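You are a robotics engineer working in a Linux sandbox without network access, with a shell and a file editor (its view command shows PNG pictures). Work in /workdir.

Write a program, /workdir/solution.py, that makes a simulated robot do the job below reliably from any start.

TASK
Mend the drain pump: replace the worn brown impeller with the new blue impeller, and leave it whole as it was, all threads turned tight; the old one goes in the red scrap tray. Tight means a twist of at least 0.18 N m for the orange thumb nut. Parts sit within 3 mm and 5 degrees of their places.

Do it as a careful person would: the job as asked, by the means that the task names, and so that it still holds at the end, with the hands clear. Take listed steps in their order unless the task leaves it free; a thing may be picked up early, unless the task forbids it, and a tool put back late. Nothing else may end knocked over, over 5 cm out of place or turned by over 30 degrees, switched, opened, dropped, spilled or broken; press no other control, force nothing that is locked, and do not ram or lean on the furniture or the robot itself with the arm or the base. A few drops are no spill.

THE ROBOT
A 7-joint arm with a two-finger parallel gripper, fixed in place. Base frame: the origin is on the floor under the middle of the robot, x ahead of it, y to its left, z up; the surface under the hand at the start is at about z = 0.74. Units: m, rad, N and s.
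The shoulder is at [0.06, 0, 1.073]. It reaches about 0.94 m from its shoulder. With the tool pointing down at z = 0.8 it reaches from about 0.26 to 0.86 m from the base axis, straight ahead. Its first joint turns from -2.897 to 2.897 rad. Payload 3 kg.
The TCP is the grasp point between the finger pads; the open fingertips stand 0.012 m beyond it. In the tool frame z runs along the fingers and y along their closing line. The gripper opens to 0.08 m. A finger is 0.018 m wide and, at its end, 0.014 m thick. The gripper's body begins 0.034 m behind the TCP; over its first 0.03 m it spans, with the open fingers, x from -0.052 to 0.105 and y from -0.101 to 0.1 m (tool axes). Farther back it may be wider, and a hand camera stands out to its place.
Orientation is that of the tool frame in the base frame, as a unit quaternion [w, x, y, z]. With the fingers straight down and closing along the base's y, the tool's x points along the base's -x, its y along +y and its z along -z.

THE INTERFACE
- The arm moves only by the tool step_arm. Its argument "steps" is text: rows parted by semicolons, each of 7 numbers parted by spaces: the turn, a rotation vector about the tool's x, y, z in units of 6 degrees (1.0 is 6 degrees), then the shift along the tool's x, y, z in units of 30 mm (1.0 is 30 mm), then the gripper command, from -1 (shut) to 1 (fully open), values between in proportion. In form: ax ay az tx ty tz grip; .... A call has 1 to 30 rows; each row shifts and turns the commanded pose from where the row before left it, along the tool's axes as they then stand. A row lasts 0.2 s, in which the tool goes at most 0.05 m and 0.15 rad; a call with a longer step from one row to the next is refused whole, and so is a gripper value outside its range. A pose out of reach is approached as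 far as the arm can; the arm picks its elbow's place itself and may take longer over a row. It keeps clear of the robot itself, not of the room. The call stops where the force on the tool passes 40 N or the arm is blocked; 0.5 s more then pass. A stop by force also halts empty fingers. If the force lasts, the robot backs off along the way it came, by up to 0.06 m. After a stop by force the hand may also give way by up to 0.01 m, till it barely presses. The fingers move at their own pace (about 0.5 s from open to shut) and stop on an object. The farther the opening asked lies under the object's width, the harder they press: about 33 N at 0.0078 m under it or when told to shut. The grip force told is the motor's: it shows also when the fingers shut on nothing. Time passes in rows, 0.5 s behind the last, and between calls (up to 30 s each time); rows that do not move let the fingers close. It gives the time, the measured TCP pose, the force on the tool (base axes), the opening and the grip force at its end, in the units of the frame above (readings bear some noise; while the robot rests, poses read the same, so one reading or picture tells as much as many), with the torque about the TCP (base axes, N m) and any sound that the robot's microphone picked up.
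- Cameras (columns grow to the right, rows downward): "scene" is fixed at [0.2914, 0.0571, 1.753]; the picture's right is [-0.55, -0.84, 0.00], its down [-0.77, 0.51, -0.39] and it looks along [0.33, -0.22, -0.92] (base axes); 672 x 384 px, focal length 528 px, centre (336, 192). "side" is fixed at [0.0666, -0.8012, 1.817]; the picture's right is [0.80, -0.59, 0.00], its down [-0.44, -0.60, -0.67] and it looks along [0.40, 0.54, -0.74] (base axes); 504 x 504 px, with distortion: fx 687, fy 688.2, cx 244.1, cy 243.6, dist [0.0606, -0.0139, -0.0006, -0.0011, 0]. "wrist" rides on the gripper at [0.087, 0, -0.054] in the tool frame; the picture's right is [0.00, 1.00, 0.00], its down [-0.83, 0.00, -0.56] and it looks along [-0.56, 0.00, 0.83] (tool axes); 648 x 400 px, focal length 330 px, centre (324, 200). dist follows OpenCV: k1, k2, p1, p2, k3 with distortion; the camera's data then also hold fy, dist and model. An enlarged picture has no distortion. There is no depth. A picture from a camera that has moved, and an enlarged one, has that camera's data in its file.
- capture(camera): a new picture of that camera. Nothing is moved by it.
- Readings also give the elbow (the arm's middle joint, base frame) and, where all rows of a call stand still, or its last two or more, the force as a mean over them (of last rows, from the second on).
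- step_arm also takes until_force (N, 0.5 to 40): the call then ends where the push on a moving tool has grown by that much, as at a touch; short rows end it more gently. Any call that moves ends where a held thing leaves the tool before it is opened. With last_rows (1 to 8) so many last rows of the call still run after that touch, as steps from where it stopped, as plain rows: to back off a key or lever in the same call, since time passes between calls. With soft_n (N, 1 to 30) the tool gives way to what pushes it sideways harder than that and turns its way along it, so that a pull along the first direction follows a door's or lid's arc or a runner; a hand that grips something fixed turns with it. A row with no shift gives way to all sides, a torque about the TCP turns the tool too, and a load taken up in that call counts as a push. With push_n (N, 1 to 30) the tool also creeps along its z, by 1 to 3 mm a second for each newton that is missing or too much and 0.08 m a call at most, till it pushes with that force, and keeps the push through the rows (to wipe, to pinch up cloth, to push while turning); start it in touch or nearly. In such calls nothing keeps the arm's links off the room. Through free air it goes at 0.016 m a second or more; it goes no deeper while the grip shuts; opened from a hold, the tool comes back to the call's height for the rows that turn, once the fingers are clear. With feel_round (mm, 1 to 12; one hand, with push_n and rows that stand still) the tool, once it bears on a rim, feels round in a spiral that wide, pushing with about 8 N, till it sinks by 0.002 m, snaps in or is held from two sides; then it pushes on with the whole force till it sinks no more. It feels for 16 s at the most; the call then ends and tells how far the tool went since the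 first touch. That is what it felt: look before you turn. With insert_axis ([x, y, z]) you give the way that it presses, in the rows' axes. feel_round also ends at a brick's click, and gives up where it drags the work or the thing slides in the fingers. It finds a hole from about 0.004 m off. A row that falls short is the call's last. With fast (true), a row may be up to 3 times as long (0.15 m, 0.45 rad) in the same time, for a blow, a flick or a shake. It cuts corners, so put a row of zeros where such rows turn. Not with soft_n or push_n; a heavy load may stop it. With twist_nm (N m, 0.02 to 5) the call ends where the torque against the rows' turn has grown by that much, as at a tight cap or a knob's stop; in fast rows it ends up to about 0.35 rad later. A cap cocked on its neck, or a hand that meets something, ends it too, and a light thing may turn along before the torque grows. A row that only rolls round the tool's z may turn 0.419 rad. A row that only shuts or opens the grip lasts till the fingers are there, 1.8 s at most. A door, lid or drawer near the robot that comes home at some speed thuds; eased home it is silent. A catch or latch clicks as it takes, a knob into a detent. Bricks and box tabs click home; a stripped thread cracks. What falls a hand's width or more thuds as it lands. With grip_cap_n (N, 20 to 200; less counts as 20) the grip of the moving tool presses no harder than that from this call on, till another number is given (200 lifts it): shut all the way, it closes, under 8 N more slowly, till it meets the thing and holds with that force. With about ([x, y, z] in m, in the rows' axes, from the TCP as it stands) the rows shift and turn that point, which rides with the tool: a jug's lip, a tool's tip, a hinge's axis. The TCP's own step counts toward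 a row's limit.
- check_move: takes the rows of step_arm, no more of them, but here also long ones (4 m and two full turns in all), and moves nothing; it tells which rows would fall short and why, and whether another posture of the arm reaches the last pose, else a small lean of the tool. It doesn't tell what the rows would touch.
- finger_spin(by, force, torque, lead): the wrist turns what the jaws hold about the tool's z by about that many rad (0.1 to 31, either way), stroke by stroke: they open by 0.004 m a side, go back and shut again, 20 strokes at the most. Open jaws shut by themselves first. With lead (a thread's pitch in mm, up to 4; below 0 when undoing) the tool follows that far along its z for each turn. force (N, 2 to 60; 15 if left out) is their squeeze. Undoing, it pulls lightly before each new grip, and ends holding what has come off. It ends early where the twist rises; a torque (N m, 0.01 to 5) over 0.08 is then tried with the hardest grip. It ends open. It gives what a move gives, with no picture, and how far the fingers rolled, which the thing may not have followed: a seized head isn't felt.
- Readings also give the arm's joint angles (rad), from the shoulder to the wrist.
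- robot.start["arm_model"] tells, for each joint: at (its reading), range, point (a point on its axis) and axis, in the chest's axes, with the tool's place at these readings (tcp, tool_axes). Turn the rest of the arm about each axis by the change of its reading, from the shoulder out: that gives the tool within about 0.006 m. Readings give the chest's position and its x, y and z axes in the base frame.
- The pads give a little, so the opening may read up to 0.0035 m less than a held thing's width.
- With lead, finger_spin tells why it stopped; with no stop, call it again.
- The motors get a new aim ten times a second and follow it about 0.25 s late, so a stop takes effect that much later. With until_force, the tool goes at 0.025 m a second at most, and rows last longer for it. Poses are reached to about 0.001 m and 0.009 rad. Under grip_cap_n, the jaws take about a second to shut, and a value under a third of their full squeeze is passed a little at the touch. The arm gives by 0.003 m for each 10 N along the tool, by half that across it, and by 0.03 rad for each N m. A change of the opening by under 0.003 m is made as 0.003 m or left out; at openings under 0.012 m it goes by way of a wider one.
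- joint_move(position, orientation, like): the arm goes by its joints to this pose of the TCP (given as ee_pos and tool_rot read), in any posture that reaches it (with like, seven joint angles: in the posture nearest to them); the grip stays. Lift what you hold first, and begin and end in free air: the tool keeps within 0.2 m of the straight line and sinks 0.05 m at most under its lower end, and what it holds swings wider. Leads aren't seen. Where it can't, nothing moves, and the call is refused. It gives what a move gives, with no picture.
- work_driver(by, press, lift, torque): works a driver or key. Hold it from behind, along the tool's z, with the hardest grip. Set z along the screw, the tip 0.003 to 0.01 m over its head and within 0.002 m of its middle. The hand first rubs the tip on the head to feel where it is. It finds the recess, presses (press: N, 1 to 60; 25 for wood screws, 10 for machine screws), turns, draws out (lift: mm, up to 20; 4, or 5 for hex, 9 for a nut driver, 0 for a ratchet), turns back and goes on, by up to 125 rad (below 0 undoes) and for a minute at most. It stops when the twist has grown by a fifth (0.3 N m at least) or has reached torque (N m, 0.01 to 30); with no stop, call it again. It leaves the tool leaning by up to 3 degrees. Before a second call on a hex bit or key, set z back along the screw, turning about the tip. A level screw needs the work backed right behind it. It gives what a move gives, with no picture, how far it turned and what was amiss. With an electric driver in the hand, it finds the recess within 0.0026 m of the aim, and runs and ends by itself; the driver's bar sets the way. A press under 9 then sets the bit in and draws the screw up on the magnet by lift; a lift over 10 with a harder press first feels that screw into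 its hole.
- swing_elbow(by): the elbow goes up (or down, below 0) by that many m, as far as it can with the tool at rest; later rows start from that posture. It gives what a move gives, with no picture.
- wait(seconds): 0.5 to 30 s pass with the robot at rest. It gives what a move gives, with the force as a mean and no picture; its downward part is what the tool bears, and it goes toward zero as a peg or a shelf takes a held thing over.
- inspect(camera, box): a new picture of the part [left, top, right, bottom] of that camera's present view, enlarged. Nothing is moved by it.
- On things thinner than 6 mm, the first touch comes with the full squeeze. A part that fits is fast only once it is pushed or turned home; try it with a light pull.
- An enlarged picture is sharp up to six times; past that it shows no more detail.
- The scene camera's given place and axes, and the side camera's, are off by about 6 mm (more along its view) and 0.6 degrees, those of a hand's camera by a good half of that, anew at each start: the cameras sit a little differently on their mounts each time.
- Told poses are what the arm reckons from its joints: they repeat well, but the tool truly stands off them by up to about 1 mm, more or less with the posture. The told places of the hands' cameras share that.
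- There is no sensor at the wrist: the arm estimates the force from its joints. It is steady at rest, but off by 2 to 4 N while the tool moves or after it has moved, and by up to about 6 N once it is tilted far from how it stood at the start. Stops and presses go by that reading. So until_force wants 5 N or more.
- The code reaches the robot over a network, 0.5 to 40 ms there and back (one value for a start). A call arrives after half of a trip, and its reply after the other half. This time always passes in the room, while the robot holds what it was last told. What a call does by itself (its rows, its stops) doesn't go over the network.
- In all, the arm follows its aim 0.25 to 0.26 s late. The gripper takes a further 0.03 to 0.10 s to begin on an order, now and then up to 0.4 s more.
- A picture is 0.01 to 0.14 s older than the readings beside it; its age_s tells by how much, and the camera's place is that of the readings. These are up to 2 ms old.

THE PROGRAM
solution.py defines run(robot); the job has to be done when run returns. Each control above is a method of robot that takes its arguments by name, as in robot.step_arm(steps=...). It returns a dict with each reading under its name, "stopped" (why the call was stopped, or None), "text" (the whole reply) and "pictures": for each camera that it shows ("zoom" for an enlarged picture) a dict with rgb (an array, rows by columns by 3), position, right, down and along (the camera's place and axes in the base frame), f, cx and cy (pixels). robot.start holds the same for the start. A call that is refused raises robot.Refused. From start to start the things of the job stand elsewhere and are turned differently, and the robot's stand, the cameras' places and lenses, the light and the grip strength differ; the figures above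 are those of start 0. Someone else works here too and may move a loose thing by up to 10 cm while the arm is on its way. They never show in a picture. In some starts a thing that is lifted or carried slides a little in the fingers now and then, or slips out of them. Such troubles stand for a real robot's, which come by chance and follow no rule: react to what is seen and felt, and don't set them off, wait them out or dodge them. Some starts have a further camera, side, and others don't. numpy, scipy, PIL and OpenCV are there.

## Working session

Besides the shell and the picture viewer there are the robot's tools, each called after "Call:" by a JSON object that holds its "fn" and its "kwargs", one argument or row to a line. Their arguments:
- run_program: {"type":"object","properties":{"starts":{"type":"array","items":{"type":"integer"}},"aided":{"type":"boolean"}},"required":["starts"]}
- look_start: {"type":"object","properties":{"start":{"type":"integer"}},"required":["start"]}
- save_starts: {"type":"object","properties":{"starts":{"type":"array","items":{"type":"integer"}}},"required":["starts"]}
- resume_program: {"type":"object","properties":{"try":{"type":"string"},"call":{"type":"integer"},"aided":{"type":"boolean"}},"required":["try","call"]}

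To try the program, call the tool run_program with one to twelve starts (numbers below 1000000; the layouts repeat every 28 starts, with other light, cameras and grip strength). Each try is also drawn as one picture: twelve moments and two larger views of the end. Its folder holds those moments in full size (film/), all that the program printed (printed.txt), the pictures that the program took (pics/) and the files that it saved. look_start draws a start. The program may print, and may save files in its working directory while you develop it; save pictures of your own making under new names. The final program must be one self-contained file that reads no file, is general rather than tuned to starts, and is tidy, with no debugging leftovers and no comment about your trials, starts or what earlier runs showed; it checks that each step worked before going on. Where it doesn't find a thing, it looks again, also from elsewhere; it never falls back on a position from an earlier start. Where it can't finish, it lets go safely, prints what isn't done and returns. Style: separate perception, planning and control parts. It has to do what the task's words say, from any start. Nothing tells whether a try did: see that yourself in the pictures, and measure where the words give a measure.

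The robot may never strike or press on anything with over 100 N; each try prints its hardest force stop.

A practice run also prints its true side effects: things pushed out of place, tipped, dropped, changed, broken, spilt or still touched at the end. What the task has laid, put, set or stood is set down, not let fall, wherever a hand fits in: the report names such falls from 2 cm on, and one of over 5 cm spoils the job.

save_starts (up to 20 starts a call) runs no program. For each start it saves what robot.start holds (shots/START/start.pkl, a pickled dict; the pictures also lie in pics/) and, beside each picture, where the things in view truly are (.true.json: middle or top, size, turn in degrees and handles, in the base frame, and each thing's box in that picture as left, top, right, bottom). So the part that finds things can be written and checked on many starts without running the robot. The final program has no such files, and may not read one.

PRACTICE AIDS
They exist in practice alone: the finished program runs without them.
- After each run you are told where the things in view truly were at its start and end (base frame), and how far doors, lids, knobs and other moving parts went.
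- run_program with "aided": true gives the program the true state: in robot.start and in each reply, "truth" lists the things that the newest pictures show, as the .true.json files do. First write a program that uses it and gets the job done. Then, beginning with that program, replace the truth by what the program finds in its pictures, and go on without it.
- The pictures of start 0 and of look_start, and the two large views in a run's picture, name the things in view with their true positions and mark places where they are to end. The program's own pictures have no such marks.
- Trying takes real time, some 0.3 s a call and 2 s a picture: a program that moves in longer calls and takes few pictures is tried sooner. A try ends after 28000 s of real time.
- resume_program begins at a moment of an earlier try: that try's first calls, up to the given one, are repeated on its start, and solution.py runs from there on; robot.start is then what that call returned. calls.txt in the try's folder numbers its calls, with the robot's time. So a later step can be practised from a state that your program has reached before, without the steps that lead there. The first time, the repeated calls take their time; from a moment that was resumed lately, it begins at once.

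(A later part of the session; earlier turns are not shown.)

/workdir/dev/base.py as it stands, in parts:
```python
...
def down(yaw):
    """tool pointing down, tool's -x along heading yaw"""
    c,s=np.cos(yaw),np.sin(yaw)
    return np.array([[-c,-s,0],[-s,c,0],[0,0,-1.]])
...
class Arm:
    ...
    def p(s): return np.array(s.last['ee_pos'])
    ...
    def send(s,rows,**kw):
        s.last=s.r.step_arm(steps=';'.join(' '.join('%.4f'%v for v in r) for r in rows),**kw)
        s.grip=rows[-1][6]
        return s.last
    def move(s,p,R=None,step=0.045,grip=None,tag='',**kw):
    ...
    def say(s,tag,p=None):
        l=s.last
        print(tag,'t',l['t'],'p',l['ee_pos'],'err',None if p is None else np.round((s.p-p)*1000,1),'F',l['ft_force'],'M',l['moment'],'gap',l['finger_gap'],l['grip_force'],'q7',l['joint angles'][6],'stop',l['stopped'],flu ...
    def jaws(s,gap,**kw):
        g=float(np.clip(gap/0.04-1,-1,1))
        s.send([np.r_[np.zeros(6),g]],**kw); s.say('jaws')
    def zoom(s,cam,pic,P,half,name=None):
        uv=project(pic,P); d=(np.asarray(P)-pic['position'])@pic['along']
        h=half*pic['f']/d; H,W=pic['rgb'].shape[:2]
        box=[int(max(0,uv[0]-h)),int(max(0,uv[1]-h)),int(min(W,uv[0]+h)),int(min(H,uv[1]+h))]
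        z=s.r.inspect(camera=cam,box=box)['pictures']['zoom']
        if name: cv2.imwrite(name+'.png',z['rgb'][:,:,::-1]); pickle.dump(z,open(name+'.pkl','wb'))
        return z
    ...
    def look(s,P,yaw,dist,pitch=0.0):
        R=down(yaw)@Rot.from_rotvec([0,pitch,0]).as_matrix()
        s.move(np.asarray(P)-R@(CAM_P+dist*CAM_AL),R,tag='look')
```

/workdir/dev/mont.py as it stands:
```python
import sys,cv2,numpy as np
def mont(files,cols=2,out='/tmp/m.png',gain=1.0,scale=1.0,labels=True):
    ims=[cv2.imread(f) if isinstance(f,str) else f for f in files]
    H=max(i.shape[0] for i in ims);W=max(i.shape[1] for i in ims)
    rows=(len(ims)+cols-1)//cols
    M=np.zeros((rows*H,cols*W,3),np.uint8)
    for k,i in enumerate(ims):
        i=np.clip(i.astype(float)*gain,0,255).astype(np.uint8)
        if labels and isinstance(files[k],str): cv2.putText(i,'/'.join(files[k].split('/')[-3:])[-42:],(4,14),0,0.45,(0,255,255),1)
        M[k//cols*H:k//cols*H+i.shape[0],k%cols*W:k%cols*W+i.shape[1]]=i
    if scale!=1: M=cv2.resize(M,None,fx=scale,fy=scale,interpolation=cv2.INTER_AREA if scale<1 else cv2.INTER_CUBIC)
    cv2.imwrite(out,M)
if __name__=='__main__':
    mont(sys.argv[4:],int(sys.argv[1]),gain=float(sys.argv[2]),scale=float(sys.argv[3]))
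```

View /tmp/m.png

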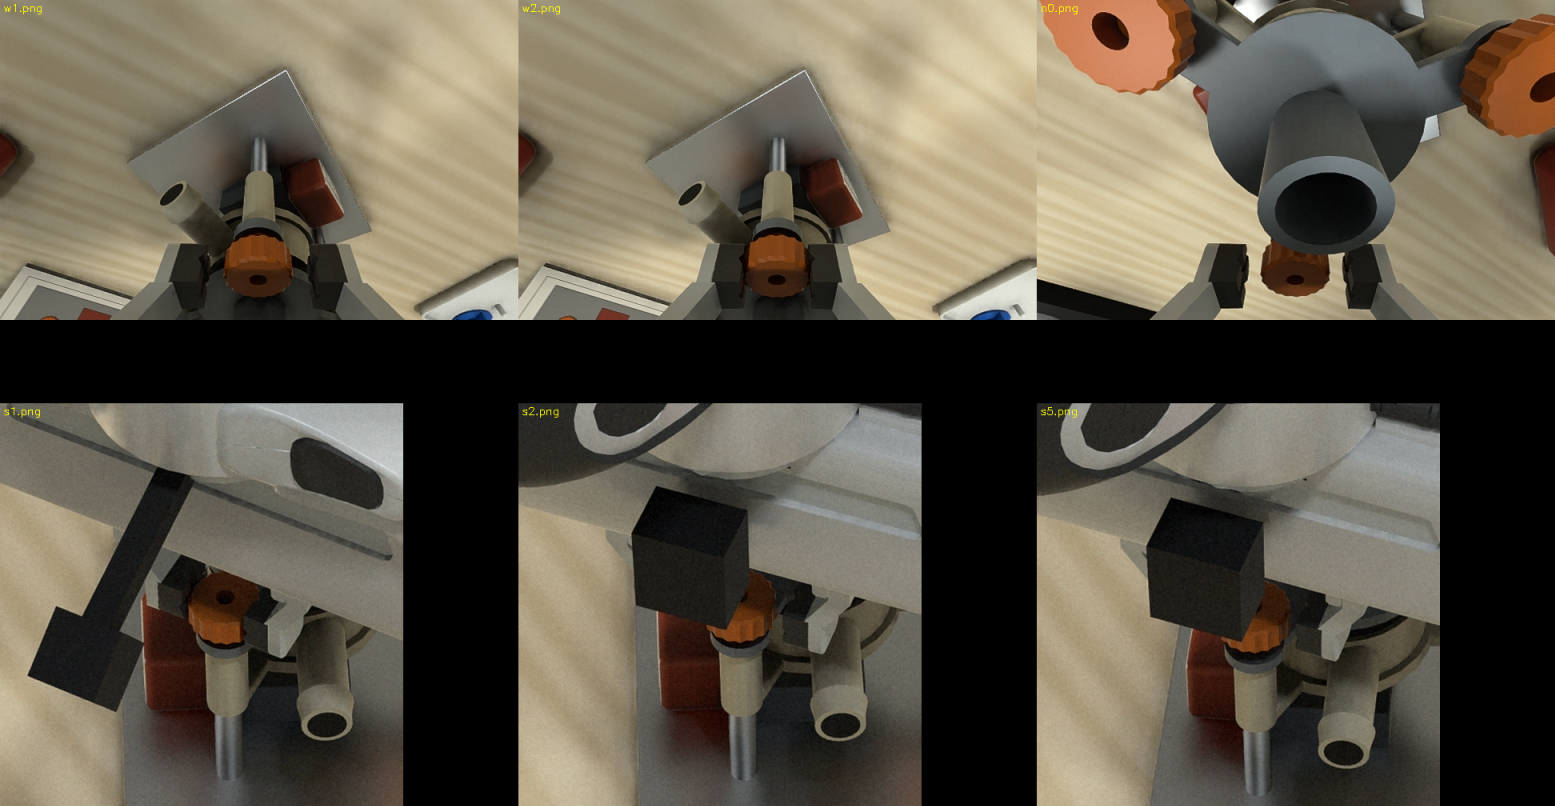

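```bash
cd /workdir; cat >> dev/base.py <<'E'
    def fine(s,p,R=None,tol=0.0003,n=4,**kw):
        R=s.R if R is None else R
        for i in range(n):
            s.move(p,R,**kw)
            if np.linalg.norm(s.p-p)<tol or s.last['stopped']: break
    def rollrows(s,a,g):
        n=int(np.ceil(abs(a)/0.41))
        return [np.r_[0,0,a/n/np.radians(6),0,0,0,g] for i in range(n)]
    def truth(s,name=None):
        t=s.r.capture(camera='wrist')['truth']
        return [x for x in t if name is None or name in x['name']]
def G(gap): return float(np.clip(gap/0.04-1,-1,1))
def Z(g): return np.r_[np.zeros(6),g]
E
cat dev/base.py > solution.py; cat >> solution.py <<'E'
def run(robot):
    a=Arm(robot)
    C=np.array([0.570,-0.104]); yaw=np.radians(-123)
    ang=yaw+np.radians(330)
    n=C+0.052*np.array([np.cos(ang),np.sin(ang)])
    hy=-0.2+0.78-np.pi/2
    T=np.r_[n,0.90]
    a.fine(T,down(hy),grip=G(0.033))
    T=np.r_[n,0.850]
    a.fine(T,down(hy),step=0.01)
    for k in range(20):
        a.send([Z(-1),Z(-1)]+a.rollrows(-np.pi,-1)+[Z(-1)]); a.say('turned',T); 
        print(k,a.last['joint angles'],[(t['centre'],t['yaw'],t['tilt']) for t in a.truth() if t['name'] in('pump body','orange thumb nut') and np.hypot(*(np.array(t['centre'][:2])-n))<0.06])
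        T[2]+=0.0005
        a.send([Z(G(0.033))]+[np.r_[0,0,0,0,0,-0.0005/0.03,G(0.033)]]+a.rollrows(np.pi,G(0.033))+[Z(G(0.033))]); a.say('back',T)
    print(a.truth())
E
```

```text
(no output)
```

Call:
{"fn": "run_program", "kwargs": {
  "starts": [0],
  "aided": true
}}

```text
start 0: the program ran to its end; ended at 126 s after 68 calls; force stops 0; side effects: none; picture: runs/005_start0/film.png
truly, at the start (base frame, m): pump body middle [0.57, -0.104, 0.79], turned -123.0 degrees; blue impeller middle [0.632, 0.212, 0.761], turned 21.0 degrees; seal ring middle [0.57, -0.104, 0.819], turned -123.0 degrees; pump cover middle [0.581, -0.111, 0.846], turned -123.0 degrees; orange thumb nut middle [0.613, -0.132, 0.84], turned -123.0 degrees; orange thumb nut middle [0.572, -0.052, 0.84], turned -123.0 degrees; orange thumb nut middle [0.523, -0.128, 0.84], turned -123.0 degrees; scrap top [0.632, -0.363, 0.744], turned -113.0 degrees
truly, at the end (base frame, m): pump body middle [0.57, -0.104, 0.79], turned -123.0 degrees; blue impeller middle [0.632, 0.212, 0.761], turned 21.0 degrees; seal ring middle [0.569, -0.104, 0.819], turned -123.0 degrees; pump cover middle [0.581, -0.111, 0.846], turned -123.0 degrees; orange thumb nut middle [0.613, -0.133, 0.84], turned -123.0 degrees; orange thumb nut middle [0.572, -0.052, 0.84], turned -123.0 degrees; orange thumb nut middle [0.524, -0.128, 0.846], turned -124.0 degrees; scrap top [0.632, -0.363, 0.744], turned -113.0 degrees; red scrap tray middle [0.632, -0.363, 0.754], turned -113.0 degrees; pump leaflet middle [0.884, -0.081, 0.873], turned -98.0 degrees; spares tray middle [0.597, 0.213, 0.748], turned -96.0 degrees
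846], -123.0, 1)]
back t 113.9 p [0.5242, -0.1275, 0.8593] err [0.5 0.1 0.3] F [-1.1, 0.1, -1.0] M [-0.04, -0.02, 0.09] gap 0.0335 0.0 q7 0.717 stop None
turned t 116.8 p [0.5242, -0.1276, 0.8593] err [0.5 0.  0.3] F [-1.0, 0.3, -1.9] M [-0.28, 0.12, 0.2] gap 0.0236 32.9 q7 -2.288 stop None
18 [-0.707, 0.211, 0.417, 2.461, -0.185, 0.496, -2.288] [([0.57, -0.104, 0.79], -123.0, 0), ([0.523, -0.128, 0.846], 57.0, 1)]
back t 119.7 p [0.5243, -0.1276, 0.8601] err [0.6 0.  0.6] F [-1.7, 0.2, -0.7] M [-0.04, -0.16, 0.03] gap 0.0335 0.1 q7 0.716 stop None
turned t 122.6 p [0.5243, -0.1274, 0.86] err [0.6 0.2 0.5] F [-1.6, 1.1, -0.2] M [0.01, -0.31, -0.06] gap 0.0234 32.9 q7 -2.283 stop None
19 [-0.709, 0.211, 0.419, 2.459, -0.19, 0.499, -2.283] [([0.57, -0.104, 0.79], -123.0, 0), ([0.524, -0.128, 0.846], -124.0, 1)]
back t 125.5 p [0.5243, -0.1275, 0.8606] err [0.6 0.1 0.6] F [-1.2, 0.0, -0.8] M [-0.1, -0.05, 0.02] gap 0.0335 0.1 q7 0.721 stop None
[{'name': 'pump body', 'centre': [0.57, -0.104, 0.79], 'size': [0.16, 0.13, 0.101], 'yaw': -123.0, 'tilt': 0, 'foot_top_z': [0.74, 0.841]}, {'name': 'blue impeller', 'centre': [0.632, 0.212, 0.761], 'size': [0.044, 0.044, 0.034], 'yaw': 21.0, 'tilt': 0, 'foot_top_z': [0.744, 0.778]}, {'name': 'seal ring', 'centre': [0.569, -0.104, 0.819], 'size': [0.058, 0.058, 0.015], 'yaw': -123.0, 'tilt': 0, 'foot_top_z': [0.812, 0.827]}, {'name': 'pump cover', 'centre': [0.581, -0.111, 0.846], 'size': [0.11, 0.099, 0.038], 'yaw': -123.0, 'tilt': 0, 'foot_top_z': [0.827, 0.865]}, {'name': 'orange thumb nut', 'centre': [0.613, -0.133, 0.84], 'size': [0.026, 0.026, 0.016], 'yaw': -123.0, 'tilt': 0, 'foot_top_z': [0.832, 0.848]}, {'name': 'orange thumb nut', 'centre': [0.572, -0.052, 0.84], 'size': [0.026, 0.026, 0.016], 'yaw': -123.0, 'tilt': 0, 'foot_top_z':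 [0.832, 0.848]}, {'name': 'orange thumb nut', 'centre': [0.524, -0.128, 0.846], 'size': [0.026, 0.026, 0.016], 'yaw': -124.0, 'tilt': 0, 'foot_top_z': [0.838, 0.854]}, {'name': 'scrap', 'top': [0.632, -0.363, 0.744], 'size': [0.134, 0.114], 'yaw': -113.0}, {'name': 'red scrap tray', 'centre': [0.632, -0.363, 0.754], 'size': [0.14, 0.12, 0.028], 'yaw': -113.0, 'tilt': 0, 'foot_top_z': [0.74, 0.768]}, {'name': 'pump leaflet', 'centre': [0.884, -0.081, 0.873], 'size': [0.42, 0.193, 0.265], 'yaw': -98.0, 'tilt': 0, 'foot_top_z': [0.74, 1.005]}, {'name': 'spares tray', 'centre': [0.597, 0.213, 0.748], 'size': [0.14, 0.12, 0.016], 'yaw': -96.0, 'tilt': 0, 'foot_top_z': [0.74, 0.756]}]
```

```bash
cd /workdir; d=$(ls -d runs/*|tail -1); cut -c1-200 $d/printed.txt | grep -v ^back | sed 's/ stop None//'; grep ^back $d/printed.txt | sed -n '1p;10p;20p'
```

```text
move  t 2.1 p [0.5242, -0.1279, 0.9003] err [ 0.5 -0.3  0.3] F [-0.8, -0.2, 0.3] M [0.13, -0.03, -0.11] gap 0.0331 0.0 q7 0.742
move  t 2.8 p [0.5232, -0.1276, 0.8998] err [-0.5  0.  -0.2] F [-0.5, -0.2, 0.3] M [0.13, 0.0, -0.15] gap 0.0331 0.1 q7 0.726
move  t 3.5 p [0.5236, -0.1275, 0.9001] err [-0.1  0.1  0.1] F [-0.8, -0.4, 0.3] M [0.13, -0.03, -0.14] gap 0.0331 0.1 q7 0.737
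move  t 5.2 p [0.524, -0.1279, 0.8498] err [ 0.3 -0.3 -0.2] F [-1.0, 0.9, -0.2] M [-0.29, 0.02, 0.04] gap 0.0331 0.1 q7 0.747
move  t 6.0 p [0.5236, -0.1279, 0.8498] err [-0.1 -0.3 -0.2] F [-1.2, 1.1, -0.5] M [-0.11, 0.02, 0.07] gap 0.0331 0.0 q7 0.737
move  t 6.7 p [0.5227, -0.127, 0.8499] err [-1.   0.6 -0.1] F [-1.0, 1.2, -0.9] M [-0.11, -0.03, 0.03] gap 0.0331 0.0 q7 0.752
move  t 7.3 p [0.5236, -0.1278, 0.8499] err [-0.1 -0.2 -0.1] F [-1.2, 1.0, -0.8] M [-0.08, -0.14, 0.06] gap 0.0331 0.1 q7 0.747
turned t 10.3 p [0.5237, -0.1281, 0.8508] err [ 0.  -0.5  0.8] F [-2.4, 0.8, -0.7] M [-0.19, -0.36, -0.21] gap 0.0236 33.0 q7 -2.218
0 [-0.852, 0.255, 0.548, 2.456, -0.291, 0.485, -2.218] [([0.569, -0.104, 0.79], -123.0, 0), ([0.523, -0.128, 0.84], 57.0, 0)]
turned t 16.1 p [0.5236, -0.1276, 0.8517] err [-0.1  0.   1.2] F [-5.2, 2.5, 2.9] M [-0.21, -0.05, -0.08] gap 0.0236 32.8 q7 -2.236
1 [-0.826, 0.248, 0.525, 2.456, -0.265, 0.489, -2.236] [([0.569, -0.104, 0.79], -123.0, 0), ([0.523, -0.128, 0.841], -123.0, 0)]
turned t 22.1 p [0.5237, -0.1276, 0.852] err [0. 0. 1.] F [-5.1, 1.8, 0.7] M [-0.15, -0.23, 0.08] gap 0.0236 33.5 q7 -2.243
2 [-0.799, 0.244, 0.501, 2.457, -0.257, 0.485, -2.243] [([0.569, -0.104, 0.79], -123.0, 0), ([0.523, -0.128, 0.841], 57.0, 0)]
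turned t 27.9 p [0.5236, -0.1272, 0.8524] err [-0.1  0.4  0.9] F [-5.6, 2.5, 0.1] M [0.01, -0.13, -0.09] gap 0.0236 33.0 q7 -2.251
3 [-0.792, 0.241, 0.494, 2.457, -0.248, 0.487, -2.251] [([0.569, -0.104, 0.79], -123.0, 0), ([0.523, -0.128, 0.842], -123.0, 0)]
turned t 34.2 p [0.5237, -0.1277, 0.8527] err [ 0.  -0.1  0.7] F [-1.0, 0.1, -0.6] M [-0.07, -0.1, 0.08] gap 0.0236 32.9 q7 -2.253
4 [-0.771, 0.237, 0.473, 2.459, -0.234, 0.483, -2.253] [([0.569, -0.104, 0.79], -123.0, 0), ([0.523, -0.128, 0.842], 56.0, 0)]
turned t 40.2 p [0.5241, -0.1276, 0.8539] err [0.4 0.  1.4] F [-2.6, -0.2, 2.2] M [-0.24, -0.07, -0.11] gap 0.0236 33.1 q7 -2.258
5 [-0.757, 0.234, 0.463, 2.457, -0.229, 0.487, -2.258] [([0.569, -0.104, 0.79], -123.0, 0), ([0.523, -0.128, 0.843], -124.0, 0)]
turned t 46.0 p [0.5238, -0.1274, 0.854] err [0.1 0.2 1. ] F [-5.9, 1.9, 2.4] M [-0.14, 0.01, -0.15] gap 0.0236 33.2 q7 -2.269
6 [-0.75, 0.232, 0.456, 2.459, -0.223, 0.485, -2.269] [([0.569, -0.104, 0.79], -123.0, 0), ([0.523, -0.128, 0.843], 57.0, 0)]
turned t 52.4 p [0.5237, -0.1276, 0.8547] err [0.  0.  1.2] F [-2.1, 0.6, 1.8] M [-0.11, -0.06, -0.13] gap 0.0236 33.2 q7 -2.271
7 [-0.737, 0.229, 0.442, 2.459, -0.213, 0.485, -2.271] [([0.57, -0.104, 0.79], -123.0, 0), ([0.523, -0.128, 0.844], -123.0, 0)]
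turned t 58.2 p [0.5239, -0.1279, 0.855] err [ 0.2 -0.3  1. ] F [-3.4, 1.0, 0.8] M [-0.1, -0.24, -0.1] gap 0.0236 33.4 q7 -2.272
8 [-0.737, 0.227, 0.442, 2.459, -0.211, 0.487, -2.272] [([0.57, -0.104, 0.79], -123.0, 0), ([0.523, -0.128, 0.844], 57.0, 0)]
turned t 64.0 p [0.5238, -0.1274, 0.8555] err [0.1 0.2 1. ] F [-5.7, 2.8, 2.4] M [-0.14, -0.05, -0.11] gap 0.0236 33.1 q7 -2.276
9 [-0.742, 0.227, 0.449, 2.459, -0.211, 0.49, -2.276] [([0.57, -0.104, 0.79], -123.0, 0), ([0.523, -0.128, 0.845], -123.0, 0)]
turned t 70.1 p [0.5238, -0.1276, 0.8562] err [0.1 0.  1.2] F [-5.2, 1.7, 3.1] M [0.1, 0.08, -0.1] gap 0.0236 33.1 q7 -2.281
10 [-0.73, 0.223, 0.438, 2.459, -0.201, 0.49, -2.281] [([0.57, -0.104, 0.79], -123.0, 0), ([0.523, -0.128, 0.845], 57.0, 0)]
turned t 76.3 p [0.5237, -0.1274, 0.8566] err [0.  0.2 1.1] F [-4.1, 1.8, -0.2] M [-0.06, 0.04, 0.0] gap 0.0236 32.9 q7 -2.283
11 [-0.724, 0.222, 0.431, 2.461, -0.202, 0.49, -2.283] [([0.57, -0.104, 0.79], -123.0, 0), ([0.523, -0.128, 0.846], -123.0, 0)]
turned t 82.1 p [0.5241, -0.1276, 0.8567] err [0.4 0.  0.7] F [-1.8, 0.6, -0.2] M [-0.09, 0.03, 0.0] gap 0.0236 33.6 q7 -2.285
12 [-0.726, 0.22, 0.433, 2.461, -0.19, 0.487, -2.285] [([0.57, -0.104, 0.79], -123.0, 0), ([0.524, -0.128, 0.846], 57.0, 1)]
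turned t 87.9 p [0.5245, -0.1278, 0.857] err [ 0.8 -0.2  0.5] F [-1.5, 0.5, -0.9] M [-0.18, -0.01, -0.12] gap 0.0236 33.0 q7 -2.281
13 [-0.723, 0.222, 0.429, 2.456, -0.195, 0.497, -2.281] [([0.57, -0.104, 0.79], -123.0, 0), ([0.523, -0.128, 0.846], -123.0, 1)]
turned t 93.8 p [0.5239, -0.1272, 0.8578] err [0.2 0.4 0.8] F [-4.5, 1.9, 0.4] M [-0.09, -0.06, 0.05] gap 0.0234 32.9 q7 -2.29
14 [-0.716, 0.218, 0.426, 2.456, -0.192, 0.501, -2.29] [([0.57, -0.104, 0.79], -123.0, 0), ([0.524, -0.128, 0.846], 57.0, 1)]
turned t 99.6 p [0.5244, -0.1277, 0.858] err [ 0.7 -0.1  0.5] F [-1.7, 0.9, -0.6] M [-0.05, -0.16, -0.2] gap 0.0236 32.8 q7 -2.281
15 [-0.714, 0.218, 0.424, 2.456, -0.194, 0.501, -2.281] [([0.57, -0.104, 0.79], -123.0, 0), ([0.524, -0.128, 0.846], -123.0, 1)]
turned t 105.4 p [0.5245, -0.1277, 0.8588] err [ 0.8 -0.1  0.8] F [-1.2, -0.1, -0.6] M [0.01, -0.01, 0.04] gap 0.0236 33.9 q7 -2.29
16 [-0.714, 0.216, 0.424, 2.454, -0.185, 0.506, -2.29] [([0.57, -0.104, 0.79], -123.0, 0), ([0.524, -0.128, 0.846], 57.0, 1)]
turned t 111.0 p [0.5242, -0.1276, 0.859] err [0.5 0.  0.5] F [-0.5, 1.1, -0.4] M [-0.23, 0.04, -0.19] gap 0.0234 33.2 q7 -2.293
17 [-0.71, 0.213, 0.421, 2.459, -0.183, 0.497, -2.293] [([0.57, -0.104, 0.79], -123.0, 0), ([0.524, -0.128, 0.846], -123.0, 1)]
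turned t 116.8 p [0.5242, -0.1276, 0.8593] err [0.5 0.  0.3] F [-1.0, 0.3, -1.9] M [-0.28, 0.12, 0.2] gap 0.0236 32.9 q7 -2.288
18 [-0.707, 0.211, 0.417, 2.461, -0.185, 0.496, -2.288] [([0.57, -0.104, 0.79], -123.0, 0), ([0.523, -0.128, 0.846], 57.0, 1)]
turned t 122.6 p [0.5243, -0.1274, 0.86] err [0.6 0.2 0.5] F [-1.6, 1.1, -0.2] M [0.01, -0.31, -0.06] gap 0.0234 32.9 q7 -2.283
19 [-0.709, 0.211, 0.419, 2.459, -0.19, 0.499, -2.283] [([0.57, -0.104, 0.79], -123.0, 0), ([0.524, -0.128, 0.846], -124.0, 1)]
[{'name': 'pump body', 'centre': [0.57, -0.104, 0.79], 'size': [0.16, 0.13, 0.101], 'yaw': -123.0, 'tilt': 0, 'foot_top_z': [0.74, 0.841]}, {'name': 'blue impeller', 'centre': [0.632, 0.212, 0.761], '
back t 13.2 p [0.5245, -0.1274, 0.8515] err [0.8 0.2 1. ] F [-1.5, 1.4, -0.6] M [-0.13, -0.27, -0.09] gap 0.0335 0.0 q7 0.74 stop None
back t 67.2 p [0.5242, -0.1283, 0.8559] err [ 0.5 -0.7  0.9] F [-2.0, 1.6, -1.7] M [-0.14, -0.13, 0.1] gap 0.0335 0.1 q7 0.721 stop None
back t 125.5 p [0.5243, -0.1275, 0.8606] err [0.6 0.1 0.6] F [-1.2, 0.0, -0.8] M [-0.1, -0.05, 0.02] gap 0.0335 0.1 q7 0.721 stop None
```

```bash
cd /workdir; cat >> dev/base.py <<'E'
def U(a): return np.array([np.cos(a),np.sin(a)])
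def head(p): return np.arctan2(p[1],p[0]-0.06)
def tr(a,name,near=None):
    t=[x for x in a.tt if name in x['name']]
    if near is not None: t.sort(key=lambda x:np.hypot(*(np.array(x.get('centre',x.get('top'))[:2])-near[:2])))
    return t[0]
def shot(a,name,P=None,half=0.07):
    r=a.r.capture(camera='wrist'); w=r['pictures']['wrist']; a.tt=r['truth']
    w['ee']=a.last['ee_pos']; w['rot']=a.last['tool_rot']; w['truth']=r['truth']; w['gap']=a.last['finger_gap']
    cv2.imwrite(name+'.png',w['rgb'][:,:,::-1]); pickle.dump(w,open(name+'.pkl','wb'))
    if P is not None:
        z=a.zoom('wrist',w,P,half); z.update(ee=w['ee'],rot=w['rot'],truth=w['truth'],gap=w['gap'])
        cv2.imwrite(name+'z.png',z['rgb'][:,:,::-1]); pickle.dump(z,open(name+'z.pkl','wb'))
    print(name,[(t['name'][-8:],t['centre'],t['yaw'],t['tilt']) for t in a.tt if 'centre' in t and any(k in t['name'] for k in('pump b','cover','nut','ring','impel'))])
def near_yaw(y,period,ref):
    return y+period*np.round((ref-y)/period)
def setdown(a,xy,z,yaw,open_gap,up=0.06):
    a.move(np.r_[xy,a.p[2]],down(yaw))
    a.move(np.r_[xy,z+0.006],down(yaw),step=0.03)
    a.move(np.r_[xy,z-0.004],down(yaw),step=0.001,until_force=5,tag='touch')
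    a.jaws(open_gap)
    a.move(np.r_[xy,z+up],down(yaw),step=0.03)
E
cat dev/base.py > solution.py; cat >> solution.py <<'E'
def run(robot):
    a=Arm(robot); a.tt=robot.start['truth']
    b=tr(a,'pump body'); C=np.array(b['centre'][:2]); yaw=np.radians(b['yaw'])
    scrap=np.array(tr(a,'scrap')['top']); blue=np.array(tr(a,'blue imp')['centre'])
    h=head(C); side=np.round(np.arctan2(*(blue-scrap)[1::-1])/(np.pi/2))*np.pi/2-np.pi/2
    f,l=U(side),U(side+np.pi/2)
    for k,(dy,z) in enumerate([(-1.0,0.93),(0.6,0.97),(2.2,0.93)]):
        a.move(np.r_[C,z],down(h+dy)); shot(a,'cal%d'%k,np.r_[C,0.848],0.075)
    spots=[C-0.16*f+l*(0.06*i-0.06) for i in range(3)]
    nuts=[np.array(t['centre'][:2]) for t in a.tt if 'nut' in t['name']]
    S=4.5
    for i,n in enumerate(nuts):
        hy=head(n)+0.785-S/2
        a.move(np.r_[n,0.90],down(hy+0.0) if i else down(hy+1.5),grip=G(0.033))
        a.move(np.r_[n,0.90],down(hy))
        T=np.r_[n,0.850]
        a.fine(T,down(hy),step=0.015,n=2,tol=0.0005)
        for k in range(9):
            rows=[Z(-1)]+a.rollrows(-S,-1)+[Z(-1)]
            if k<8: rows+=[Z(G(0.033))]+a.rollrows(S,G(0.033))+[np.r_[0,0,0,0,0,-0.0007/0.03,G(0.033)]]
            a.send(rows); a.say('stroke',T); print(a.last['joint angles'])
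        a.move(a.p+[0,0,0.008],step=0.002,tag='lift')
        a.move(np.r_[n,0.90]); shot(a,'nutheld%d'%i)
        a.move(np.r_[n,0.90],down(head(n)+1.5))
        setdown(a,spots[i],0.758,head(spots[i]),0.04,0.07); shot(a,'nutpark%d'%i,np.r_[spots[i],0.756],0.03)
        a.move(np.r_[spots[i],0.90])
    hy=near_yaw(yaw+np.pi/2,np.pi/3,h)
    a.move(np.r_[C,0.93],down(hy),grip=G(0.045)); shot(a,'nonuts',np.r_[C,0.84],0.075)
    C=np.array(tr(a,'pump body')['centre'][:2])
    a.fine(np.r_[C,0.853],down(hy),step=0.02,n=2); a.jaws(0); shot(a,'covergrip')
    a.move(np.r_[C,0.873],step=0.004,tag='lift'); a.move(np.r_[C,0.92]); shot(a,'coverheld')
    sp=C-0.17*f+l*0.17
    setdown(a,sp,0.74+0.026,hy,0.045,0.08); shot(a,'coverpark',np.r_[sp,0.75],0.075)
    a.move(np.r_[sp,0.92]); 
    a.move(np.r_[C,0.90],down(hy),grip=1); shot(a,'ring0',np.r_[C,0.825],0.06)
    a.look(np.r_[C,0.82],hy,0.2,0.6); shot(a,'ring1',np.r_[C,0.825],0.06)
    a.look(np.r_[C,0.82],h,0.2,-0.35); shot(a,'ring2',np.r_[C,0.825],0.06)
    a.move(np.r_[C,0.90],down(hy),grip=1)
E
```

```text
(no output)
```

Call:
{"fn": "run_program", "kwargs": {
  "starts": [0,14],
  "aided": true
}}

```text
start 0: the program ran to its end; ended at 250 s after 112 calls; force stops 0; side effects: none; picture: runs/006_start0/film.png
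truly, at the start (base frame, m): pump body middle [0.57, -0.104, 0.79], turned -123.0 degrees; blue impeller middle [0.632, 0.212, 0.761], turned 21.0 degrees; seal ring middle [0.57, -0.104, 0.819], turned -123.0 degrees; pump cover middle [0.581, -0.111, 0.846], turned -123.0 degrees; orange thumb nut middle [0.613, -0.132, 0.84], turned -123.0 degrees; orange thumb nut middle [0.572, -0.052, 0.84], turned -123.0 degrees; orange thumb nut middle [0.523, -0.128, 0.84], turned -123.0 degrees; scrap top [0.632, -0.363, 0.744], turned -113.0 degrees
truly, at the end (base frame, m): pump body middle [0.569, -0.105, 0.79], turned -122.0 degrees; blue impeller middle [0.632, 0.212, 0.761], turned 21.0 degrees; seal ring middle [0.569, -0.105, 0.819], turned -122.0 degrees; pump cover middle [0.411, 0.059, 0.759], turned -122.0 degrees; orange thumb nut middle [0.41, -0.165, 0.748], turned -151.0 degrees; orange thumb nut middle [0.409, -0.104, 0.748], turned -142.0 degrees; orange thumb nut middle [0.411, -0.044, 0.748], turned -131.0 degrees; worn brown impeller middle [0.568, -0.104, 0.815], turned -123.0 degrees; scrap top [0.632, -0.363, 0.744], turned -113.0 degrees; red scrap tray middle [0.632, -0.363, 0.754], turned -113.0 degrees; pump leaflet middle [0.884, -0.081, 0.873], turned -98.0 degrees; spares tray middle [0.597, 0.213, 0.748], turned -96.0 degrees
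es on the row's line, as far along as the tool got
jaws t 240.6 p [0.3997, 0.0655, 0.7666] err None F [-1.6, 0.1, -0.1] M [-0.1, -0.12, -0.07] gap 0.0446 0.0 q7 -0.255 stop None
move  t 241.7 p [0.3983, 0.0654, 0.846] err [-0.7  0.4  0. ] F [-1.2, 0.5, -0.1] M [-0.1, -0.09, -0.16] gap 0.0446 0.0 q7 -0.052 stop None
coverpark [('ump body', [0.569, -0.105, 0.79], -122.0, 0), ('impeller', [0.632, 0.212, 0.761], 21.0, 0), ('mp cover', [0.411, 0.059, 0.759], -122.0, 0), ('humb nut', [0.41, -0.165, 0.748], -151.0, 0), ('humb nut', [0.409, -0.104, 0.748], -142.0, 0), ('humb nut', [0.411, -0.044, 0.748], -131.0, 0)]
move  t 242.7 p [0.3987, 0.0649, 0.9198] err [-0.3 -0.1 -0.2] F [-0.3, 0.1, -1.0] M [0.07, 0.05, -0.09] gap 0.0446 0.2 q7 0.049 stop None
move  t 244.4 p [0.5703, -0.1047, 0.9] err [1.3 0.3 0. ] F [-0.4, 0.2, -1.4] M [-0.18, -0.02, -0.08] gap 0.0796 0.1 q7 -0.213 stop None
ring0 [('ump body', [0.569, -0.105, 0.79], -122.0, 0), ('impeller', [0.632, 0.212, 0.761], 21.0, 0), ('eal ring', [0.569, -0.105, 0.819], -122.0, 0), ('mp cover', [0.411, 0.059, 0.759], -122.0, 0), ('humb nut', [0.41, -0.165, 0.748], -151.0, 0), ('humb nut', [0.409, -0.104, 0.748], -142.0, 0), ('humb nut', [0.411, -0.044, 0.748], -131.0, 0), ('impeller', [0.568, -0.104, 0.815], -123.0, 0)]
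move look t 246.1 p [0.6027, -0.1275, 0.9269] err [-0.9 -0.1  0.6] F [-0.6, 0.9, -0.3] M [-0.03, 0.17, 0.01] gap 0.0796 0.2 q7 -0.134 stop None
ring1 [('ump body', [0.569, -0.105, 0.79], -122.0, 0), ('impeller', [0.632, 0.212, 0.761], 21.0, 0), ('eal ring', [0.569, -0.105, 0.819], -122.0, 0), ('mp cover', [0.411, 0.059, 0.759], -122.0, 0), ('humb nut', [0.41, -0.165, 0.748], -151.0, 0), ('humb nut', [0.409, -0.104, 0.748], -142.0, 0), ('humb nut', [0.411, -0.044, 0.748], -131.0, 0), ('impeller', [0.568, -0.104, 0.815], -123.0, 0)]
move look t 248.3 p [0.5077, -0.0918, 0.9152] err [-0.1  0.7 -0.2] F [-1.0, 0.8, -1.3] M [-0.35, -0.11, -0.06] gap 0.0796 0.1 q7 -0.731 stop None
ring2 [('ump body', [0.569, -0.105, 0.79], -122.0, 0), ('impeller', [0.632, 0.212, 0.761], 21.0, 0), ('eal ring', [0.569, -0.105, 0.819], -122.0, 0), ('mp cover', [0.411, 0.059, 0.759], -122.0, 0), ('humb nut', [0.41, -0.165, 0.748], -151.0, 0), ('humb nut', [0.409, -0.104, 0.748], -142.0, 0), ('humb nut', [0.411, -0.044, 0.748], -131.0, 0), ('impeller', [0.568, -0.104, 0.815], -123.0, 0)]
move  t 249.7 p [0.5699, -0.1051, 0.8998] err [ 0.9 -0.1 -0.2] F [-1.7, 1.5, -0.3] M [-0.19, -0.13, 0.01] gap 0.0796 0.2 q7 -0.176 stop None

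start 14: the program ran to its end; ended at 250 s after 112 calls; force stops 0; side effects: none; picture: runs/006_start14/film.png
truly, at the start (base frame, m): pump body middle [0.097, 0.746, 0.79], turned -11.0 degrees; blue impeller middle [-0.141, 0.742, 0.761], turned -13.0 degrees; pump cover middle [0.1, 0.759, 0.846], turned -11.0 degrees; orange thumb nut middle [0.108, 0.797, 0.84], turned -11.0 degrees; orange thumb nut middle [0.048, 0.729, 0.84], turned -11.0 degrees; orange thumb nut middle [0.136, 0.711, 0.84], turned -11.0 degrees; scrap top [0.486, 0.666, 0.744], turned 22.0 degrees; red scrap tray middle [0.486, 0.666, 0.754], turned 22.0 degrees
truly, at the end (base frame, m): pump body middle [0.097, 0.745, 0.79], turned -11.0 degrees; blue impeller middle [-0.141, 0.742, 0.761], turned -13.0 degrees; seal ring middle [0.097, 0.744, 0.819], turned -12.0 degrees; pump cover middle [-0.07, 0.589, 0.759], turned -11.0 degrees; orange thumb nut middle [0.157, 0.587, 0.748], turned -26.0 degrees; orange thumb nut middle [0.096, 0.585, 0.748], turned -29.0 degrees; orange thumb nut middle [0.037, 0.587, 0.748], turned -18.0 degrees; worn brown impeller middle [0.097, 0.744, 0.815], turned -15.0 degrees; scrap top [0.486, 0.666, 0.744], turned 22.0 degrees; spares tray middle [-0.11, 0.737, 0.748], turned 6.0 degrees; pump leaflet middle [0.152, 1.002, 0.873], turned -2.0 degrees; red scrap tray middle [0.486, 0.666, 0.754], turned 22.0 degrees
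the row's line, as far along as the tool got
jaws t 241.5 p [-0.0724, 0.5753, 0.7662] err None F [-1.6, 1.2, 0.9] M [-0.26, -0.04, -0.02] gap 0.0446 0.1 q7 0.82 stop None
move  t 242.6 p [-0.0724, 0.5743, 0.8466] err [ 0.6 -0.7  0.6] F [-2.3, 1.3, 0.3] M [0.06, -0.39, -0.15] gap 0.0446 0.0 q7 0.744 stop None
coverpark [('ump body', [0.097, 0.745, 0.79], -11.0, 0), ('impeller', [-0.141, 0.742, 0.761], -13.0, 0), ('eal ring', [0.097, 0.744, 0.819], -12.0, 0), ('mp cover', [-0.07, 0.589, 0.759], -11.0, 0), ('humb nut', [0.157, 0.587, 0.748], -26.0, 0), ('humb nut', [0.096, 0.585, 0.748], -29.0, 0), ('humb nut', [0.037, 0.587, 0.748], -18.0, 0)]
move  t 243.6 p [-0.0736, 0.5757, 0.9188] err [-0.6  0.7 -1.2] F [-1.5, 1.8, 0.0] M [-0.2, -0.16, -0.07] gap 0.0446 0.0 q7 0.665 stop None
move  t 245.3 p [0.0967, 0.745, 0.9004] err [-0.3  0.   0.4] F [-2.7, 0.3, -0.3] M [0.0, -0.24, -0.16] gap 0.0796 0.0 q7 0.346 stop None
ring0 [('ump body', [0.097, 0.745, 0.79], -11.0, 0), ('impeller', [-0.141, 0.742, 0.761], -13.0, 0), ('eal ring', [0.097, 0.744, 0.819], -12.0, 0), ('mp cover', [-0.07, 0.589, 0.759], -11.0, 0), ('humb nut', [0.157, 0.587, 0.748], -26.0, 0), ('humb nut', [0.096, 0.585, 0.748], -29.0, 0), ('humb nut', [0.037, 0.587, 0.748], -18.0, 0), ('impeller', [0.097, 0.744, 0.815], -15.0, 0)]
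move look t 246.6 p [0.0992, 0.7591, 0.9098] err [ -5.7 -26.4 -16.5] F [-1.2, 2.3, -0.3] M [-0.27, -0.08, -0.06] gap 0.0796 0.2 q7 0.211 stop None
ring1 [('ump body', [0.097, 0.745, 0.79], -11.0, 0), ('impeller', [-0.141, 0.742, 0.761], -13.0, 0), ('eal ring', [0.097, 0.744, 0.819], -12.0, 0), ('mp cover', [-0.07, 0.589, 0.759], -11.0, 0), ('humb nut', [0.157, 0.587, 0.748], -26.0, 0), ('humb nut', [0.096, 0.585, 0.748], -29.0, 0), ('humb nut', [0.037, 0.587, 0.748], -18.0, 0), ('impeller', [0.097, 0.744, 0.815], -15.0, 0)]
move look t 248.5 p [0.0941, 0.6829, 0.9155] err [0.2 0.3 0.1] F [-2.7, 2.1, 0.0] M [-0.33, -0.23, -0.17] gap 0.0796 0.0 q7 0.326 stop None
ring2 [('ump body', [0.097, 0.745, 0.79], -11.0, 0), ('impeller', [-0.141, 0.742, 0.761], -13.0, 0), ('eal ring', [0.097, 0.744, 0.819], -12.0, 0), ('mp cover', [-0.07, 0.589, 0.759], -11.0, 0), ('humb nut', [0.157, 0.587, 0.748], -26.0, 0), ('humb nut', [0.096, 0.585, 0.748], -29.0, 0), ('humb nut', [0.037, 0.587, 0.748], -18.0, 0), ('impeller', [0.097, 0.744, 0.815], -15.0, 0)]
move  t 249.7 p [0.0973, 0.7445, 0.8997] err [ 0.3 -0.5 -0.3] F [-1.2, 0.9, 0.4] M [-0.06, 0.06, -0.06] gap 0.0796 0.0 q7 0.305 stop None
```

```bash
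cd /workdir; ls runs; d=$(ls -d runs/*start0|tail -1); cut -c1-400 $d/printed.txt | grep -v '^move  \|^\[' | sed 's/ stop None//' | awk '!/^stroke/ || ++n%4==1'
```

```text
003_start0
004_start0
005_start0
006_start0
006_start14
cal0 [('ump body', [0.57, -0.104, 0.79], -123.0, 0), ('impeller', [0.632, 0.212, 0.761], 21.0, 0), ('mp cover', [0.581, -0.111, 0.846], -123.0, 0), ('humb nut', [0.613, -0.132, 0.84], -123.0, 0), ('humb nut', [0.572, -0.052, 0.84], -123.0, 0), ('humb nut', [0.523, -0.128, 0.84], -123.0, 0)]
cal1 [('ump body', [0.57, -0.104, 0.79], -123.0, 0), ('impeller', [0.632, 0.212, 0.761], 21.0, 0), ('mp cover', [0.581, -0.111, 0.846], -123.0, 0), ('humb nut', [0.613, -0.132, 0.84], -123.0, 0), ('humb nut', [0.572, -0.052, 0.84], -123.0, 0), ('humb nut', [0.523, -0.128, 0.84], -123.0, 0)]
cal2 [('ump body', [0.57, -0.104, 0.79], -123.0, 0), ('impeller', [0.632, 0.212, 0.761], 21.0, 0), ('eal ring', [0.57, -0.104, 0.819], -123.0, 0), ('mp cover', [0.581, -0.111, 0.846], -123.0, 0), ('humb nut', [0.613, -0.132, 0.84], -123.0, 0), ('humb nut', [0.572, -0.052, 0.84], -123.0, 0), ('humb nut', [0.523, -0.128, 0.84], -123.0, 0)]
stroke t 22.9 p [0.6124, -0.1319, 0.851] err [-0.6  0.1  1. ] F [-2.0, 1.6, -1.2] M [-0.02, -0.07, -0.22] gap 0.0335 0.1 q7 1.393
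stroke t 46.5 p [0.6129, -0.132, 0.8536] err [-0.1  0.   3.6] F [-0.4, 0.6, -1.3] M [-0.21, 0.08, -0.16] gap 0.0335 0.0 q7 1.391
stroke t 67.7 p [0.6137, -0.1333, 0.8562] err [ 0.7 -1.3  6.2] F [1.8, -3.3, 0.0] M [-0.31, -0.12, 0.14] gap 0.0247 32.8 q7 -2.731
move lift t 69.2 p [0.6125, -0.1316, 0.8634] err [-1.2  1.7 -0.8] F [-1.4, 1.4, -0.4] M [-0.3, 0.01, -0.02] gap 0.0247 32.8 q7 -2.738
nutheld0 [('ump body', [0.569, -0.105, 0.79], -123.0, 0), ('impeller', [0.632, 0.212, 0.761], 21.0, 0), ('eal ring', [0.569, -0.105, 0.819], -123.0, 0), ('mp cover', [0.58, -0.112, 0.846], -123.0, 0), ('humb nut', [0.611, -0.132, 0.89], 35.0, 1), ('humb nut', [0.572, -0.053, 0.84], -123.0, 0), ('humb nut', [0.522, -0.129, 0.84], -123.0, 0)]
move touch t 79.9 p [0.41, -0.1645, 0.7581] err [ 0.  -0.5  4.1] F [-2.8, 1.1, -0.1] M [-0.1, -0.17, 0.17] gap 0.0247 32.7 q7 0.265 stop stopped in row 9: the force on the tool changed by as much as was asked; the commanded pose now lies on the row's line, as far along as the tool got
jaws t 80.6 p [0.41, -0.1645, 0.7581] err None F [-2.8, 0.8, 0.3] M [-0.07, -0.18, 0.17] gap 0.0398 0.0 q7 0.265
nutpark0 [('ump body', [0.569, -0.105, 0.79], -123.0, 0), ('impeller', [0.632, 0.212, 0.761], 21.0, 0), ('mp cover', [0.58, -0.112, 0.846], -123.0, 0), ('humb nut', [0.41, -0.165, 0.748], -151.0, 0), ('humb nut', [0.572, -0.053, 0.84], -123.0, 0), ('humb nut', [0.522, -0.129, 0.84], -123.0, 0)]
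stroke t 112.2 p [0.5709, -0.0523, 0.8533] err [-1.1 -0.3  3.3] F [-1.0, 1.4, -0.6] M [-0.3, -0.03, -0.1] gap 0.0335 0.0 q7 1.665
stroke t 136.6 p [0.5708, -0.0523, 0.8569] err [-1.2 -0.3  6.9] F [-1.6, -0.9, -1.5] M [0.21, -0.02, 0.01] gap 0.0335 0.1 q7 1.649
move lift t 141.4 p [0.5716, -0.0525, 0.8639] err [ 1.3 -0.7 -0.6] F [-0.9, 0.3, -1.1] M [-0.2, 0.09, -0.08] gap 0.0247 32.9 q7 -2.4
nutheld1 [('ump body', [0.568, -0.104, 0.79], -122.0, 0), ('impeller', [0.632, 0.212, 0.761], 21.0, 0), ('eal ring', [0.568, -0.104, 0.819], -122.0, 0), ('mp cover', [0.579, -0.111, 0.846], -122.0, 1), ('humb nut', [0.41, -0.165, 0.748], -151.0, 0), ('humb nut', [0.571, -0.052, 0.89], 43.0, 0), ('humb nut', [0.522, -0.128, 0.84], -122.0, 0)]
move touch t 152.1 p [0.4099, -0.1042, 0.7579] err [-0.1 -0.2  3.9] F [-2.1, 0.3, 0.5] M [-0.16, -0.13, 0.02] gap 0.0247 33.0 q7 -0.956 stop stopped in row 8: the force on the tool changed by as much as was asked; the commanded pose now lies on the row's line, as far along as the tool got
jaws t 153.0 p [0.4099, -0.1042, 0.7579] err None F [-2.0, 0.4, -0.1] M [-0.13, -0.15, 0.01] gap 0.0398 0.0 q7 -0.956
nutpark1 [('ump body', [0.568, -0.104, 0.79], -122.0, 0), ('impeller', [0.632, 0.212, 0.761], 21.0, 0), ('mp cover', [0.579, -0.111, 0.846], -122.0, 1), ('humb nut', [0.41, -0.165, 0.748], -151.0, 0), ('humb nut', [0.409, -0.104, 0.748], -142.0, 0), ('humb nut', [0.522, -0.128, 0.84], -122.0, 0)]
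stroke t 179.2 p [0.5235, -0.1276, 0.8524] err [0.5 0.4 2.4] F [-1.6, 0.2, -0.4] M [0.1, -0.17, 0.04] gap 0.0331 0.0 q7 0.695
stroke t 203.8 p [0.5234, -0.127, 0.8559] err [0.4 1.  5.9] F [-0.5, 1.6, -1.4] M [-0.25, -0.05, -0.18] gap 0.0326 0.0 q7 0.689
move lift t 214.8 p [0.5235, -0.1273, 0.8642] err [-0.4  1.7 -0.3] F [-1.5, 0.7, -1.4] M [-0.11, -0.07, -0.24] gap 0.0247 33.1 q7 -3.36
nutheld2 [('ump body', [0.569, -0.105, 0.79], -122.0, 0), ('impeller', [0.632, 0.212, 0.761], 21.0, 0), ('mp cover', [0.581, -0.112, 0.846], -122.0, 0), ('humb nut', [0.41, -0.165, 0.748], -151.0, 0), ('humb nut', [0.409, -0.104, 0.748], -142.0, 0), ('humb nut', [0.521, -0.127, 0.89], 35.0, 0)]
move touch t 224.6 p [0.4092, -0.0441, 0.758] err [-0.8 -0.1  4. ] F [-2.3, 0.7, 0.2] M [-0.25, -0.13, 0.03] gap 0.0247 32.3 q7 -1.016 stop stopped in row 9: the force on the tool changed by as much as was asked; the commanded pose now lies on the row's line, as far along as the tool got
jaws t 225.3 p [0.4092, -0.0441, 0.758] err None F [-2.3, 0.6, 0.1] M [-0.23, -0.15, 0.01] gap 0.0396 0.1 q7 -1.016
nutpark2 [('ump body', [0.569, -0.105, 0.79], -122.0, 0), ('impeller', [0.632, 0.212, 0.761], 21.0, 0), ('mp cover', [0.581, -0.112, 0.846], -122.0, 0), ('humb nut', [0.41, -0.165, 0.748], -151.0, 0), ('humb nut', [0.409, -0.104, 0.748], -142.0, 0), ('humb nut', [0.411, -0.044, 0.748], -131.0, 0)]
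nonuts [('ump body', [0.569, -0.105, 0.79], -122.0, 0), ('impeller', [0.632, 0.212, 0.761], 21.0, 0), ('mp cover', [0.581, -0.112, 0.846], -122.0, 0), ('humb nut', [0.41, -0.165, 0.748], -151.0, 0), ('humb nut', [0.409, -0.104, 0.748], -142.0, 0), ('humb nut', [0.411, -0.044, 0.748], -131.0, 0)]
jaws t 231.6 p [0.5687, -0.1043, 0.8529] err None F [-1.4, 0.6, -0.3] M [-0.02, -0.11, 0.07] gap 0.0275 33.0 q7 -0.291
covergrip [('ump body', [0.569, -0.105, 0.79], -122.0, 0), ('impeller', [0.632, 0.212, 0.761], 21.0, 0), ('eal ring', [0.569, -0.105, 0.819], -122.0, 0), ('mp cover', [0.581, -0.112, 0.846], -122.0, 0), ('humb nut', [0.41, -0.165, 0.748], -151.0, 0), ('humb nut', [0.409, -0.104, 0.748], -142.0, 0), ('humb nut', [0.411, -0.044, 0.748], -131.0, 0)]
move lift t 233.3 p [0.5691, -0.1053, 0.8735] err [ 0.1 -0.3  0.5] F [-0.1, 1.2, -1.5] M [-0.13, 0.04, -0.15] gap 0.0275 33.2 q7 -0.269
coverheld [('ump body', [0.569, -0.105, 0.79], -122.0, 0), ('impeller', [0.632, 0.212, 0.761], 21.0, 0), ('eal ring', [0.569, -0.105, 0.819], -122.0, 0), ('mp cover', [0.581, -0.113, 0.912], -122.0, 0), ('humb nut', [0.41, -0.165, 0.748], -151.0, 0), ('humb nut', [0.409, -0.104, 0.748], -142.0, 0), ('humb nut', [0.411, -0.044, 0.748], -131.0, 0), ('impeller', [0.568, -0.104, 0.815], -123.0, 0)]
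move touch t 239.7 p [0.3997, 0.0655, 0.7666] err [0.7 0.5 4.6] F [-1.4, 0.1, 0.6] M [-0.15, -0.16, -0.07] gap 0.0275 32.8 q7 -0.255 stop stopped in row 9: the force on the tool changed by as much as was asked; the commanded pose now lies on the row's line, as far along as the tool got
jaws t 240.6 p [0.3997, 0.0655, 0.7666] err None F [-1.6, 0.1, -0.1] M [-0.1, -0.12, -0.07] gap 0.0446 0.0 q7 -0.255
coverpark [('ump body', [0.569, -0.105, 0.79], -122.0, 0), ('impeller', [0.632, 0.212, 0.761], 21.0, 0), ('mp cover', [0.411, 0.059, 0.759], -122.0, 0), ('humb nut', [0.41, -0.165, 0.748], -151.0, 0), ('humb nut', [0.409, -0.104, 0.748], -142.0, 0), ('humb nut', [0.411, -0.044, 0.748], -131.0, 0)]
ring0 [('ump body', [0.569, -0.105, 0.79], -122.0, 0), ('impeller', [0.632, 0.212, 0.761], 21.0, 0), ('eal ring', [0.569, -0.105, 0.819], -122.0, 0), ('mp cover', [0.411, 0.059, 0.759], -122.0, 0), ('humb nut', [0.41, -0.165, 0.748], -151.0, 0), ('humb nut', [0.409, -0.104, 0.748], -142.0, 0), ('humb nut', [0.411, -0.044, 0.748], -131.0, 0), ('impeller', [0.568, -0.104, 0.815], -123.0, 0)]
move look t 246.1 p [0.6027, -0.1275, 0.9269] err [-0.9 -0.1  0.6] F [-0.6, 0.9, -0.3] M [-0.03, 0.17, 0.01] gap 0.0796 0.2 q7 -0.134
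ring1 [('ump body', [0.569, -0.105, 0.79], -122.0, 0), ('impeller', [0.632, 0.212, 0.761], 21.0, 0), ('eal ring', [0.569, -0.105, 0.819], -122.0, 0), ('mp cover', [0.411, 0.059, 0.759], -122.0, 0), ('humb nut', [0.41, -0.165, 0.748], -151.0, 0), ('humb nut', [0.409, -0.104, 0.748], -142.0, 0), ('humb nut', [0.411, -0.044, 0.748], -131.0, 0), ('impeller', [0.568, -0.104, 0.815], -123.0, 0)]
move look t 248.3 p [0.5077, -0.0918, 0.9152] err [-0.1  0.7 -0.2] F [-1.0, 0.8, -1.3] M [-0.35, -0.11, -0.06] gap 0.0796 0.1 q7 -0.731
ring2 [('ump body', [0.569, -0.105, 0.79], -122.0, 0), ('impeller', [0.632, 0.212, 0.761], 21.0, 0), ('eal ring', [0.569, -0.105, 0.819], -122.0, 0), ('mp cover', [0.411, 0.059, 0.759], -122.0, 0), ('humb nut', [0.41, -0.165, 0.748], -151.0, 0), ('humb nut', [0.409, -0.104, 0.748], -142.0, 0), ('humb nut', [0.411, -0.044, 0.748], -131.0, 0), ('impeller', [0.568, -0.104, 0.815], -123.0, 0)]
```

```bash
cd /workdir/runs/006_start0; python3 ../../dev/mont.py 3 1.4 0.9 nonutsz.png ring0z.png ring1z.png ring2z.png coverheld.png coverparkz.png nutheld0.png nutpark0z.png cal0.png; tail -3 calls.txt
```

```text
110 248.3 s capture
111 248.3 s inspect
112 249.7 s step_arm
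```

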